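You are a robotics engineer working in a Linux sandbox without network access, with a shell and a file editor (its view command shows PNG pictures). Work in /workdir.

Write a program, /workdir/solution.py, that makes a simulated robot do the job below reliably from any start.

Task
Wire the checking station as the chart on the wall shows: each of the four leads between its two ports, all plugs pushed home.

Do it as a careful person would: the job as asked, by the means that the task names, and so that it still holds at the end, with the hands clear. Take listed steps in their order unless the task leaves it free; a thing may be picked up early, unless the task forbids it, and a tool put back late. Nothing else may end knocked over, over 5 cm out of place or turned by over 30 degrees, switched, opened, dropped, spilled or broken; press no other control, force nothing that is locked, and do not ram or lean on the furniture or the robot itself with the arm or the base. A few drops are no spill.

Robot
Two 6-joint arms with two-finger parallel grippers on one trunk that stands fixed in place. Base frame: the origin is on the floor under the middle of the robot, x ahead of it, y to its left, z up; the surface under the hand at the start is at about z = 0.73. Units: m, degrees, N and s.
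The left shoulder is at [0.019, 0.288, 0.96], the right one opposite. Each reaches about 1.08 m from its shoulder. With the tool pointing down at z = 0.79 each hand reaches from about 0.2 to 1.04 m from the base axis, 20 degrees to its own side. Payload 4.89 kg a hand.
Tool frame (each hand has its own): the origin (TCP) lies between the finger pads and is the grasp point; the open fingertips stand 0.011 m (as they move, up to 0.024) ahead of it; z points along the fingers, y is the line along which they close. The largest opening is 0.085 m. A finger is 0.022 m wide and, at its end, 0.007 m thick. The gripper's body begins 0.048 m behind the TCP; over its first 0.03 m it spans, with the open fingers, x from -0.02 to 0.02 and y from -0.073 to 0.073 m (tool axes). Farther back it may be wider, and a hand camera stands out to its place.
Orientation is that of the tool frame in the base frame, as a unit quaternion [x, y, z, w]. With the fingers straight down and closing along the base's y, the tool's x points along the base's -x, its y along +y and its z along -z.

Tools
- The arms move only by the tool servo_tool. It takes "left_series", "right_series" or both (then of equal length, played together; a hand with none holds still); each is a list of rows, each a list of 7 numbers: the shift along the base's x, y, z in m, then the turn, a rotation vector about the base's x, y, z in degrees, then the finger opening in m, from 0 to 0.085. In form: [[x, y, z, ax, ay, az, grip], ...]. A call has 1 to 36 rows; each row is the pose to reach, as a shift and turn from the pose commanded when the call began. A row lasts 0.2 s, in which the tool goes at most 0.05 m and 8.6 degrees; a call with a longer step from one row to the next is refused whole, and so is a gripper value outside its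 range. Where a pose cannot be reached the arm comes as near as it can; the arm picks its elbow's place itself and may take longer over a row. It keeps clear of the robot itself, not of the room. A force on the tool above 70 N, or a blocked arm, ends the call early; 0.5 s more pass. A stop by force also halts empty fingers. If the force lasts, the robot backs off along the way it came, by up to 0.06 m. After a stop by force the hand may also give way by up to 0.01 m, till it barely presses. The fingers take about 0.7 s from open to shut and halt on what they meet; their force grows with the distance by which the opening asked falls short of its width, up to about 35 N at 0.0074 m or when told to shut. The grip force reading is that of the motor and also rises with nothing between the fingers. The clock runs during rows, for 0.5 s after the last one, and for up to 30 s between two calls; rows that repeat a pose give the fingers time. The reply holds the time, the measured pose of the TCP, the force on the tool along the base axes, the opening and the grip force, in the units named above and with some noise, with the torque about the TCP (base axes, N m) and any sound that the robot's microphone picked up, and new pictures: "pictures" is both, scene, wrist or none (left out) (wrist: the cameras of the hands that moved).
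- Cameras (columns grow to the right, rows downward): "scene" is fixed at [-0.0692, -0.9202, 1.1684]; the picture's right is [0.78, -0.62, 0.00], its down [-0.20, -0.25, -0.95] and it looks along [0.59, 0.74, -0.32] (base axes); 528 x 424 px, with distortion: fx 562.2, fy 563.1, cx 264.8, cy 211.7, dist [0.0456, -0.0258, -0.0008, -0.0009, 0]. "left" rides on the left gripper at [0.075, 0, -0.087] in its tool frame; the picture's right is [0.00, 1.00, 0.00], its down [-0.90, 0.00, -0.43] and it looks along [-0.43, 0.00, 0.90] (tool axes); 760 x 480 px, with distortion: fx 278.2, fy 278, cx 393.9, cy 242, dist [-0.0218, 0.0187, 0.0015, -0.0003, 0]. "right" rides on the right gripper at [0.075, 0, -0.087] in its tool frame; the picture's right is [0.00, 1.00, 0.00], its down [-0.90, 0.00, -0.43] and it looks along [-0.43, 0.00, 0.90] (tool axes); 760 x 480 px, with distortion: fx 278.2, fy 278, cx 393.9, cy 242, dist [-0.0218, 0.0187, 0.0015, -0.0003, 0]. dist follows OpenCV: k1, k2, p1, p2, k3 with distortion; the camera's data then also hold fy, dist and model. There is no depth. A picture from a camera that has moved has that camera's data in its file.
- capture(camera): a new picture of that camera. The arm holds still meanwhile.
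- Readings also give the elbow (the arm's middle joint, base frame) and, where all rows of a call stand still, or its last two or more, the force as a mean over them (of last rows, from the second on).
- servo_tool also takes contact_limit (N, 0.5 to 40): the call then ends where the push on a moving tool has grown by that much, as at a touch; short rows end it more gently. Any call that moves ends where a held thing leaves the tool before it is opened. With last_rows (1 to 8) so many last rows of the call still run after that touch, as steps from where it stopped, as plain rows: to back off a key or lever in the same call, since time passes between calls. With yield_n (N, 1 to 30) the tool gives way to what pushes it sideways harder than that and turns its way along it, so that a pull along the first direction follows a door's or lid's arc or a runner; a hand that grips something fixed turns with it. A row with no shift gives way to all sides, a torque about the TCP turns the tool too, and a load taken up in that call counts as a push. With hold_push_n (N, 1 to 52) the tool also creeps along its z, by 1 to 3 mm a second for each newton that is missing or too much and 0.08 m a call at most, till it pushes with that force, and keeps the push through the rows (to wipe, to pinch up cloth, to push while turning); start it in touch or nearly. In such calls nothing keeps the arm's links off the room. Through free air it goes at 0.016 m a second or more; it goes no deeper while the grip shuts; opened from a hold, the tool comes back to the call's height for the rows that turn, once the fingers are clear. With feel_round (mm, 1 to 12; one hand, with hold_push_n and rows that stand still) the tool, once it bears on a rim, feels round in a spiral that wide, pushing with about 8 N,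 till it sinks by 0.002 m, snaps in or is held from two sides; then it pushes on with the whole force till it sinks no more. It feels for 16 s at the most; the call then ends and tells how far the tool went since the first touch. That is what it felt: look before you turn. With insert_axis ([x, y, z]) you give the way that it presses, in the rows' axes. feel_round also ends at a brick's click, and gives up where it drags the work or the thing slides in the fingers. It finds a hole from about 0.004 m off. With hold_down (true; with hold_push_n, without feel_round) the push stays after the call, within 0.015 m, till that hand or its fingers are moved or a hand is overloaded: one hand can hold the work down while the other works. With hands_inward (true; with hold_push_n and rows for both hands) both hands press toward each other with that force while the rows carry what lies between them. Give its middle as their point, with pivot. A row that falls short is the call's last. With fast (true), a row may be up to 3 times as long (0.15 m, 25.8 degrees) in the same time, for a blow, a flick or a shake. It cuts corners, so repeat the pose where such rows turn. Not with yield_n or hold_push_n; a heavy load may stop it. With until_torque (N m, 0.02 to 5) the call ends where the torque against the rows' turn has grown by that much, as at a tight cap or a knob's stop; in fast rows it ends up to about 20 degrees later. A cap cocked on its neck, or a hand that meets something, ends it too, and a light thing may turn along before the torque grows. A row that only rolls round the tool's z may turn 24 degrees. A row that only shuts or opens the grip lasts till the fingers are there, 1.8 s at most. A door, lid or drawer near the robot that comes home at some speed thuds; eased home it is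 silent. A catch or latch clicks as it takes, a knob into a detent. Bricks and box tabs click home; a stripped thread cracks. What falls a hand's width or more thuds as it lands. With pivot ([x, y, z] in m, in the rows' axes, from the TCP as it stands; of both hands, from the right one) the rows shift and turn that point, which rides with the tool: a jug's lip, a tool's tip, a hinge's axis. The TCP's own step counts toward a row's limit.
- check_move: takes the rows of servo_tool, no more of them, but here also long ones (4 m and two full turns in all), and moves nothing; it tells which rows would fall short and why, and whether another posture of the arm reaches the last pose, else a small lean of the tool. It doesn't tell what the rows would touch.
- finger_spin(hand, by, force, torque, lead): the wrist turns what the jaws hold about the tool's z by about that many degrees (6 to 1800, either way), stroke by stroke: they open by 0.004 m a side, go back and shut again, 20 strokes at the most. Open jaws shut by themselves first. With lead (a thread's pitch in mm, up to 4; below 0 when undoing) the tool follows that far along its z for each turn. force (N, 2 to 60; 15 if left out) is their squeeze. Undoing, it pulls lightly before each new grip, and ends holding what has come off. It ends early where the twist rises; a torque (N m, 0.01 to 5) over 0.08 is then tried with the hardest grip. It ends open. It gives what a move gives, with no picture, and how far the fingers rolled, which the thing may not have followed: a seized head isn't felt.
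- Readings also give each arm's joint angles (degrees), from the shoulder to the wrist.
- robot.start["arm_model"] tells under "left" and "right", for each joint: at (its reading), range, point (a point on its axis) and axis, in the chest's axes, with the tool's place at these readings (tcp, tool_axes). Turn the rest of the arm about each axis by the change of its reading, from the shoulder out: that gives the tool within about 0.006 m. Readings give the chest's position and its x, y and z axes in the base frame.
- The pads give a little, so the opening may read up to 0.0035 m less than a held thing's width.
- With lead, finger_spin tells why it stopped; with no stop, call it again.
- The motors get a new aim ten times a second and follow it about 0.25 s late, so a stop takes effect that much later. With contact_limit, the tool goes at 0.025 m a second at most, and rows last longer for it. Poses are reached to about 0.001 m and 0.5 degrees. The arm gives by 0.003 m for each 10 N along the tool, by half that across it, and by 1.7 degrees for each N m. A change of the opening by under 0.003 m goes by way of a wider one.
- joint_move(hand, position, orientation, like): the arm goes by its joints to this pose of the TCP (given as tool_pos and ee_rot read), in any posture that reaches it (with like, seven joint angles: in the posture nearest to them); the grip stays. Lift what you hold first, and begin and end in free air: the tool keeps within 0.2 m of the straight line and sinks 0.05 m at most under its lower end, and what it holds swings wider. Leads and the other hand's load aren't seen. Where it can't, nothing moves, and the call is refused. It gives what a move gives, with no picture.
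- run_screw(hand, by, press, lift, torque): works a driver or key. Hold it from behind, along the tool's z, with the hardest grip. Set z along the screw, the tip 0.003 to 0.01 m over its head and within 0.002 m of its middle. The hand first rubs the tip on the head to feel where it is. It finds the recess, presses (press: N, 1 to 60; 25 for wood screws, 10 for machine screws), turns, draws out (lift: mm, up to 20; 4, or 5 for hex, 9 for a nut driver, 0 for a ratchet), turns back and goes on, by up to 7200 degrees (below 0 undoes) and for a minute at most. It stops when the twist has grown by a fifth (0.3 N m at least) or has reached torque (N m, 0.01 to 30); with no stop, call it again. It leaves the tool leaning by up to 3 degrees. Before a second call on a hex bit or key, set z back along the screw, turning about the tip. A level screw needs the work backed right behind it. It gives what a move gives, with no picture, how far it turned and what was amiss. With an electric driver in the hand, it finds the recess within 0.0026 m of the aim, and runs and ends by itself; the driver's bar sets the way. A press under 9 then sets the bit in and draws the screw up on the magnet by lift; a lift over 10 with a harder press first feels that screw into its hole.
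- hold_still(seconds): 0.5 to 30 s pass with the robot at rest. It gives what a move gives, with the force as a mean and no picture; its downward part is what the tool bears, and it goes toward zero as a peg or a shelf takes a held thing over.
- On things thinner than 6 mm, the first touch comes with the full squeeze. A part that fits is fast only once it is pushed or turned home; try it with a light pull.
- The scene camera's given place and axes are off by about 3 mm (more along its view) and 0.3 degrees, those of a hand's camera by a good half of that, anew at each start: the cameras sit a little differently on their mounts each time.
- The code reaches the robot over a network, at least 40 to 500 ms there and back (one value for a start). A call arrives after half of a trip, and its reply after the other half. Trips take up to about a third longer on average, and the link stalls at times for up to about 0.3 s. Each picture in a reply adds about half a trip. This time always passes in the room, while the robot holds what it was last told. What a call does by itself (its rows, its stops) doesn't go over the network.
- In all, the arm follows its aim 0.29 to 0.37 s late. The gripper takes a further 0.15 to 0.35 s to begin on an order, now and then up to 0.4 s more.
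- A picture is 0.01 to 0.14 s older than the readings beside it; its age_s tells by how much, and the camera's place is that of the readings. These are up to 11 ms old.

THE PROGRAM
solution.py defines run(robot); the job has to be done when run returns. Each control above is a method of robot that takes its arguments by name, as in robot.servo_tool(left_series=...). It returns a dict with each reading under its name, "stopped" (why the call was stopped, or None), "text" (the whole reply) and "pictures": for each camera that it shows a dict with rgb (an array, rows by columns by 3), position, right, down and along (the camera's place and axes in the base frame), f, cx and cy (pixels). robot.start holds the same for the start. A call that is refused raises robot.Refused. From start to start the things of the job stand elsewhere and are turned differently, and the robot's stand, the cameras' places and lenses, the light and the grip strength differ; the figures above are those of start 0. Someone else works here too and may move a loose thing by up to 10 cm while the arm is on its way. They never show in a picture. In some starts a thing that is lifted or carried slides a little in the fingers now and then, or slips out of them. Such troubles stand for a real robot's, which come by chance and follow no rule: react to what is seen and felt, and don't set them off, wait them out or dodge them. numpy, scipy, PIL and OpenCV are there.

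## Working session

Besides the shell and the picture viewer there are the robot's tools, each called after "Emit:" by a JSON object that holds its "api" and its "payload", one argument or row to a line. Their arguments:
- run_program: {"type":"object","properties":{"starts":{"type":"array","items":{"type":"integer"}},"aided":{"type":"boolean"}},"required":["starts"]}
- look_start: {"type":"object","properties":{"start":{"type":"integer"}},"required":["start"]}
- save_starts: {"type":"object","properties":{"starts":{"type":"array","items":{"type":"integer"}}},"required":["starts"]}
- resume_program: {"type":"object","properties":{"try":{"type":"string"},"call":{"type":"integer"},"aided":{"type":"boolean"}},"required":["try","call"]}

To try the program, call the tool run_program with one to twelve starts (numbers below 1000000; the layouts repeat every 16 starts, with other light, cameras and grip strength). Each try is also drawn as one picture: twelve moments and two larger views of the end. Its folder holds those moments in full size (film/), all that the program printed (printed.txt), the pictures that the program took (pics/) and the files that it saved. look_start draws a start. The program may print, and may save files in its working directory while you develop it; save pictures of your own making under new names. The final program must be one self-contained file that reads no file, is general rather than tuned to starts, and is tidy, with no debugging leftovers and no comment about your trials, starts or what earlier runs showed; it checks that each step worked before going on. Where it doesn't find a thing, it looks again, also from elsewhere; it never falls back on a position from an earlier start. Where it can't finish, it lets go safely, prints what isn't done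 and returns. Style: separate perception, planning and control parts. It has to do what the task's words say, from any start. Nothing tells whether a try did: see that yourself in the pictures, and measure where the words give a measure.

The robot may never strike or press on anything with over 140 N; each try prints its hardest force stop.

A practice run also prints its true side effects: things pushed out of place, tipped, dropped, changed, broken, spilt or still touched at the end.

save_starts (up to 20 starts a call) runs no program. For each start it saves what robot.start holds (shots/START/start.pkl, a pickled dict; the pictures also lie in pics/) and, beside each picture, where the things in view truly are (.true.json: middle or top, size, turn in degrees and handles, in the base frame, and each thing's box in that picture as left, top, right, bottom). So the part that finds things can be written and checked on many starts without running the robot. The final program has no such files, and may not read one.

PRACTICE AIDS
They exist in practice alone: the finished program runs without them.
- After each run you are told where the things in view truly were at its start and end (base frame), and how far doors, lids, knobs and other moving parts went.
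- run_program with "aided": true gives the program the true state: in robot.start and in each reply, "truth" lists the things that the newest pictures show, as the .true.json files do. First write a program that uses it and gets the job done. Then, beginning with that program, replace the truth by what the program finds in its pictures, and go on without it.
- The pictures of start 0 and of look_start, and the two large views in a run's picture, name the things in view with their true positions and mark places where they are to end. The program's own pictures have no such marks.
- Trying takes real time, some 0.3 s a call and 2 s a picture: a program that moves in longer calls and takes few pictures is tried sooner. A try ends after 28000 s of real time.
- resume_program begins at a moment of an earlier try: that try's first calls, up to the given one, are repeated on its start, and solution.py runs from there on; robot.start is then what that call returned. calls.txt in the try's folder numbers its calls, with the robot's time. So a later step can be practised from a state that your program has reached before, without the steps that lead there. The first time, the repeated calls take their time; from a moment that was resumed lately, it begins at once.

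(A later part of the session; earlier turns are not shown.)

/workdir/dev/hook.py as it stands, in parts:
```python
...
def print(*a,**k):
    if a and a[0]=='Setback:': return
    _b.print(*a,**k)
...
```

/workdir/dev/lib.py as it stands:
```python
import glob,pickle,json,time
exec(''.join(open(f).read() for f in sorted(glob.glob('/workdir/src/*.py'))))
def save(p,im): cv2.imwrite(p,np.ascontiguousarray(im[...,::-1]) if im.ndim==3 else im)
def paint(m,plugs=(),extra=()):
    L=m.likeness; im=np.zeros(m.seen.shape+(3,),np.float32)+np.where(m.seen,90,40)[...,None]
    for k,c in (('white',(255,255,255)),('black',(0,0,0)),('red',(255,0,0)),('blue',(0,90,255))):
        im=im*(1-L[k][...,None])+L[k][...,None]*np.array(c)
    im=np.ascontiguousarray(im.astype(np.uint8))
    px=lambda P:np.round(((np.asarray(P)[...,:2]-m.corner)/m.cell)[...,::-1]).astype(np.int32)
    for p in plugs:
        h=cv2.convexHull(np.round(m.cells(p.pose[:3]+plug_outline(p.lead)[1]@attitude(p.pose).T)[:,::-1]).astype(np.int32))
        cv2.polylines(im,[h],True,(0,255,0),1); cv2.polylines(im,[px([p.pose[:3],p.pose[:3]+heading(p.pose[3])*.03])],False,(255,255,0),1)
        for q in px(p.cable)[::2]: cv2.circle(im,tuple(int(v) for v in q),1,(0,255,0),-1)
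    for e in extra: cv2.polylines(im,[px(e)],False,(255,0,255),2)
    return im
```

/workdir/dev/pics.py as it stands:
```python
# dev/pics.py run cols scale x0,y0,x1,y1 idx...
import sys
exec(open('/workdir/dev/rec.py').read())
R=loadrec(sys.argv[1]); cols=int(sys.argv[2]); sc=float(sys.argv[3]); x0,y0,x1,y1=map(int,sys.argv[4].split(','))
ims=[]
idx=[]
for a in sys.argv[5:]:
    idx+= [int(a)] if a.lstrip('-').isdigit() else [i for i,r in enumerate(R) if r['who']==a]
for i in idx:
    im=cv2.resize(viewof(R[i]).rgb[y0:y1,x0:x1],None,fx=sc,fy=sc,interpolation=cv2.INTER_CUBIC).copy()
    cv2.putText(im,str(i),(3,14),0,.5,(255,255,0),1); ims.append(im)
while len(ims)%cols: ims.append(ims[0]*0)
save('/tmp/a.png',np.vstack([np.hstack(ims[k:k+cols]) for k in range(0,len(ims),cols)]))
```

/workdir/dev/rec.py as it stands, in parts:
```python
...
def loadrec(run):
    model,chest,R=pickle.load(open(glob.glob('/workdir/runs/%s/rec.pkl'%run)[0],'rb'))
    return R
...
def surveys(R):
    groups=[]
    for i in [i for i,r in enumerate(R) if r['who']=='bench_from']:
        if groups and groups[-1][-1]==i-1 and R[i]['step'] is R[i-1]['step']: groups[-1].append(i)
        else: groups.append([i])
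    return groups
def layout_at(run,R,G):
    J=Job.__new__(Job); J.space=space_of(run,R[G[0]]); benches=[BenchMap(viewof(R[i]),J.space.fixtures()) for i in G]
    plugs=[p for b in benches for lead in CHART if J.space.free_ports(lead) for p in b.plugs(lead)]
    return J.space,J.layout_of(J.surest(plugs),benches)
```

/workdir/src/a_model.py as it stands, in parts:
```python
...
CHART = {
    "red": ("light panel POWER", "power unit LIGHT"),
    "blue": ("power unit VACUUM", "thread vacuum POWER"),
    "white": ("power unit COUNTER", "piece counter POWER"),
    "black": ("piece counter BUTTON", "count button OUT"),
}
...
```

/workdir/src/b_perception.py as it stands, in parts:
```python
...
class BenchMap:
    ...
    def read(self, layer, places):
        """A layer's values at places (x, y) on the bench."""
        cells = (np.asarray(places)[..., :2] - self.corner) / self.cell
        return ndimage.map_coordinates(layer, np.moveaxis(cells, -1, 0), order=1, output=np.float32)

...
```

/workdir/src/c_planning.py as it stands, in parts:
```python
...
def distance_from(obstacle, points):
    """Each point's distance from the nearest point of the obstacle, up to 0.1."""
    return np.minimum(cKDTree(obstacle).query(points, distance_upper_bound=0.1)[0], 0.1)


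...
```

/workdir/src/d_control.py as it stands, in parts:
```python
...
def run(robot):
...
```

View /tmp/a.png

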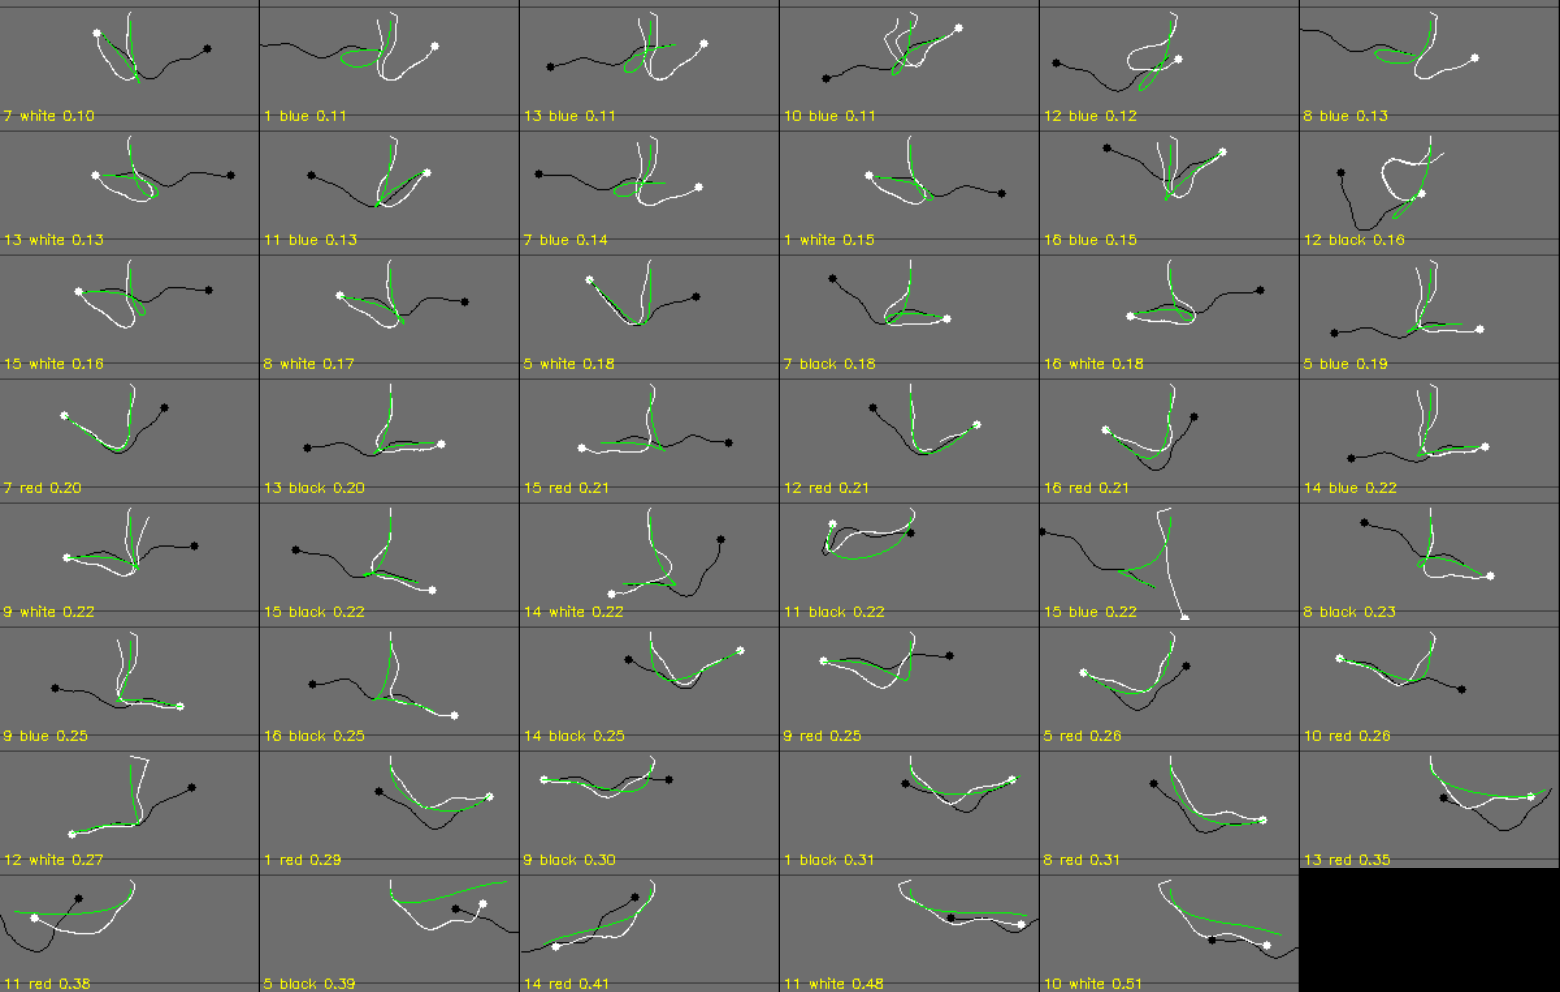

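```bash
cd /workdir; export OMP_NUM_THREADS=1; cat dev/gaps.py; python dev/gaps.py 012_start17 012_start19 012_start24 012_start29 012_start31 2>&1 | cut -c1-260 | head -14
cat > dev/under.py <<'E'
from multiprocessing import Pool
exec(open('/workdir/dev/rec.py').read())
RUNS='011_start16 012_start32 012_start18 011_start5 011_start7 011_start8 012_start24 011_start10 012_start26 011_start11 011_start12 011_start15 012_start31'.split()
def one(run):
    R=loadrec(run); space,L=layout_at(run,R,surveys(R)[0]); out=[]
    for p in L.loose:
        pts=np.vstack([np.linspace(a,b,4,endpoint=False) for a,b in zip(p.cable,p.cable[1:])])
        own=p.map.read(p.map.likeness[p.lead],pts)
        for o in CHART:
            if o!=p.lead:
                d=p.map.read(p.map.likeness[o],pts)-own; near=distance_from(L.courses[o],pts)<.005
                if near.any() or d.max()>.1: out.append('%s<%s %.2f%s'%(p.lead[:3],o[:3],d.max(),'*' if near[d.argmax()] else ''))
    return run[9:]+' '+'; '.join(out)
if __name__=='__main__': print('\n'.join(Pool(2).map(one,RUNS)))
E
python dev/under.py
```

```text
exec(open('/workdir/dev/rec.py').read())
import sys
for run in sys.argv[1:]:
  R=loadrec(run); s=''
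  for r in R:
    if r['who']=='inspect':
        v=viewof(r)
        for p,pl in r['ports'].items():
            if -.065<pl[1]-v.position[1]<.02 and (run<'012' or abs(pl[1]-v.position[1])<.02):
                g=plug_misfit(v,LEAD_OF[p],pl)
                s+=' %s:%s'%(LEAD_OF[p][:3],'-' if g is None else '%.1f/%.1f'%tuple(g*1e3))
  print(run[4:],s)
start17  bla:0.2/-1.1 bla:0.2/0.9 whi:0.7/2.1 blu:0.7/1.6 whi:0.7/2.0 blu:0.2/-0.3 red:- red:-0.3/0.0 bla:0.7/-0.8 bla:0.2/1.0 blu:0.7/-0.7 red:0.2/0.2
start19  bla:0.2/-3.9 bla:0.2/-2.0 whi:0.2/-0.2 blu:0.7/-1.1 whi:-0.8/0.4 blu:-0.3/0.9 red:-0.3/0.7 red:-0.8/0.8 whi:-0.3/-0.4 blu:0.7/-1.0 whi:-0.8/0.7 blu:-0.3/0.6 red:-0.3/0.7 red:-0.3/1.0
start24  whi:-0.3/1.2 blu:0.2/0.3 whi:0.2/-0.6 blu:0.7/-0.8 red:0.2/-0.5 red:0.2/-0.6 whi:-0.3/0.8 blu:-0.3/0.6 whi:-0.3/-0.9 blu:0.7/-0.6 red:0.2/-0.6 red:-0.3/-0.7 whi:-0.3/1.1 blu:0.2/0.2 whi:0.2/-0.6 blu:0.2/-0.7 red:- red:-0.3/-0.7
start29  bla:0.2/-3.3 bla:-0.8/-1.9 whi:- blu:0.7/0.6 whi:- blu:10.7/-3.9 red:0.7/-0.1 red:0.7/0.0 bla:0.2/-2.9 bla:-0.3/-1.6 whi:-0.3/1.2 blu:0.2/0.6 whi:- blu:0.7/-0.1 red:1.2/-0.1 red:1.2/-0.0 bla:-0.3/-3.5 bla:-0.8/-1.6 whi:-0.3/1.2 blu:0.7/0.1 whi:-0.3/-0
start31  bla:0.7/-3.8 bla:0.2/-1.5 whi:0.2/-0.3 blu:0.7/-0.9 whi:0.2/0.2 blu:0.2/0.9 red:0.2/0.6 red:-0.3/0.5 whi:0.2/-0.1 blu:0.2/-0.8 whi:0.2/0.2 blu:0.2/0.9 red:0.2/0.5 red:0.2/0.6
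16 bla<whi -0.96*; blu<red -0.81; red<blu 0.93*; blu<red -0.79; whi<bla 0.96*; whi<bla 1.00*; red<blu 0.94*; bla<whi -0.89
32 bla<whi -1.00*; blu<red -0.94*; red<blu 0.95*; blu<red -1.00; whi<bla 1.00*; whi<bla 1.00*; red<blu 0.98*; bla<whi -0.84
18 red<blu -0.81*; red<blu -0.80*; blu<red 0.82*; blu<red 0.83*
5 
7 
8 bla<whi -1.00; whi<bla 1.00*; bla<whi -0.93; whi<bla 1.00*
24 bla<whi -1.00; whi<bla 1.00*; bla<whi -1.00; whi<bla 1.00*
10 blu<red 1.00*; red<blu 1.00*; red<blu 1.00*; blu<red 1.00*
26 blu<red 0.99*; red<blu 1.00*; red<blu 1.00*; blu<red 1.00*
11 blu<red -0.89; blu<red -0.96; red<blu -0.77*
12 red<blu 0.99*; blu<red -0.94*; blu<red -0.88; red<blu 1.00*
15 red<blu -0.98; blu<red 1.00*; blu<red 1.00*; red<blu -0.99
31 red<blu -0.94; blu<red 1.00*; blu<red 1.00*; red<blu -0.98
```

```bash
cd /workdir; export OMP_NUM_THREADS=1; cat dev/seat.py; python dev/seat.py 012_start19 012_start31 012_start17 012_start24 2>&1 | cut -c1-420; python dev/pics.py 012_start19 4 2.5 320,110,440,230 inspect
```

```text
# dev/seat.py runs... : true pose of each seated plug whenever it changes
import sys
exec(open('/workdir/dev/rec.py').read())
for run in sys.argv[1:]:
    R=loadrec(run); last={}; print('==',run)
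    for i,r in enumerate(R):
        for p in r['seated']:
            pl=r['ports'][p]; T=[t for t in truthof(r) if t[0]==LEAD_OF[p]]
            if not T: continue
            t=min(T,key=lambda t:np.linalg.norm(t[1]-pl)); d=t[1]-pl
            if np.linalg.norm(d)>.04: continue
            v=np.array([d[0]*1e3,d[1]*1e3,d[2]*1e3,(t[2]+90)%180-90,t[3]])
            if p not in last or (np.abs(v-last[p])>[1.2,1.2,1.2,2.5,2.5]).any():
                if p in last or abs(v[3])>2.5 or v[4]>3: print('  look',i,'#%d'%r['n'],p,np.round(v,1))
                last[p]=v
== 012_start19
  look 23 #104 piece counter BUTTON [-11.   -0.1  -0.4   0.1  92. ]
  look 27 #124 count button OUT [-10.8  -0.2  -0.4   0.1  92. ]
  look 33 #154 power unit LIGHT [-14.7  -0.2  -0.4   0.1  93. ]
  look 37 #171 light panel POWER [-13.9  -0.2   0.6   0.1  90. ]
  look 41 #191 power unit COUNTER [-14.5  -0.3   0.6   0.1  90. ]
  look 45 #208 piece counter POWER [-13.1  -0.    0.6   0.1  90. ]
  look 49 #225 thread vacuum POWER [-13.3  -0.2   0.6   0.1  89. ]
  look 53 #247 power unit VACUUM [-13.6  -0.2   0.6   0.1  90. ]
== 012_start31
  look 15 #55 piece counter POWER [-13.7   0.3   1.   -0.1  90. ]
  look 19 #72 power unit COUNTER [-14.3   0.1   1.   -0.1  90. ]
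  look 23 #93 piece counter BUTTON [-11.9   0.2   1.   -0.1  90. ]
  look 27 #113 count button OUT [-12.1   0.2   1.   -0.1  90. ]
  look 33 #147 power unit VACUUM [-13.2   0.1   1.    0.9  90. ]
  look 37 #175 power unit VACUUM [-13.2   1.1   1.   -2.1  90. ]
  look 43 #209 thread vacuum POWER [-13.5   0.2   1.   -0.1  90. ]
  look 47 #230 power unit LIGHT [-13.1   0.1   1.   -0.1  90. ]
  look 51 #252 light panel POWER [-12.9   0.1   1.   -0.1  90. ]
== 012_start17
  look 21 #80 piece counter BUTTON [-12.4   0.    1.1  -0.   89. ]
  look 25 #100 count button OUT [-12.4   0.1   1.1  -0.   90. ]
  look 39 #166 light panel POWER [-14.4   0.1   1.1  -0.   89. ]
  look 46 #195 power unit LIGHT [-14.4   0.2   1.1  -0.   90. ]
  look 59 #248 thread vacuum POWER [-14.4   0.    1.1  -0.   90. ]
  look 65 #281 power unit VACUUM [-14.4   0.2   1.1  -0.   90. ]
  look 69 #298 power unit COUNTER [-14.4   0.1   1.1  -0.   90. ]
  look 73 #319 piece counter POWER [-14.4   0.1   1.1  -0.   90. ]
== 012_start24
  look 23 #104 light panel POWER [-13.5  -0.2   0.5  -0.1  90. ]
  look 27 #121 power unit LIGHT [-13.6  -0.2   0.5  -0.1  90. ]
  look 38 #174 piece counter POWER [-14.1  -0.3   0.5  -0.1  90. ]
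  look 50 #222 power unit COUNTER [-13.8  -0.2   0.5  -0.1  90. ]
  look 57 #250 power unit VACUUM [-13.7  -0.2   0.5  -0.1  90. ]
  look 99 #433 thread vacuum POWER [-14.   -0.3   0.5  -0.1  90. ]
```

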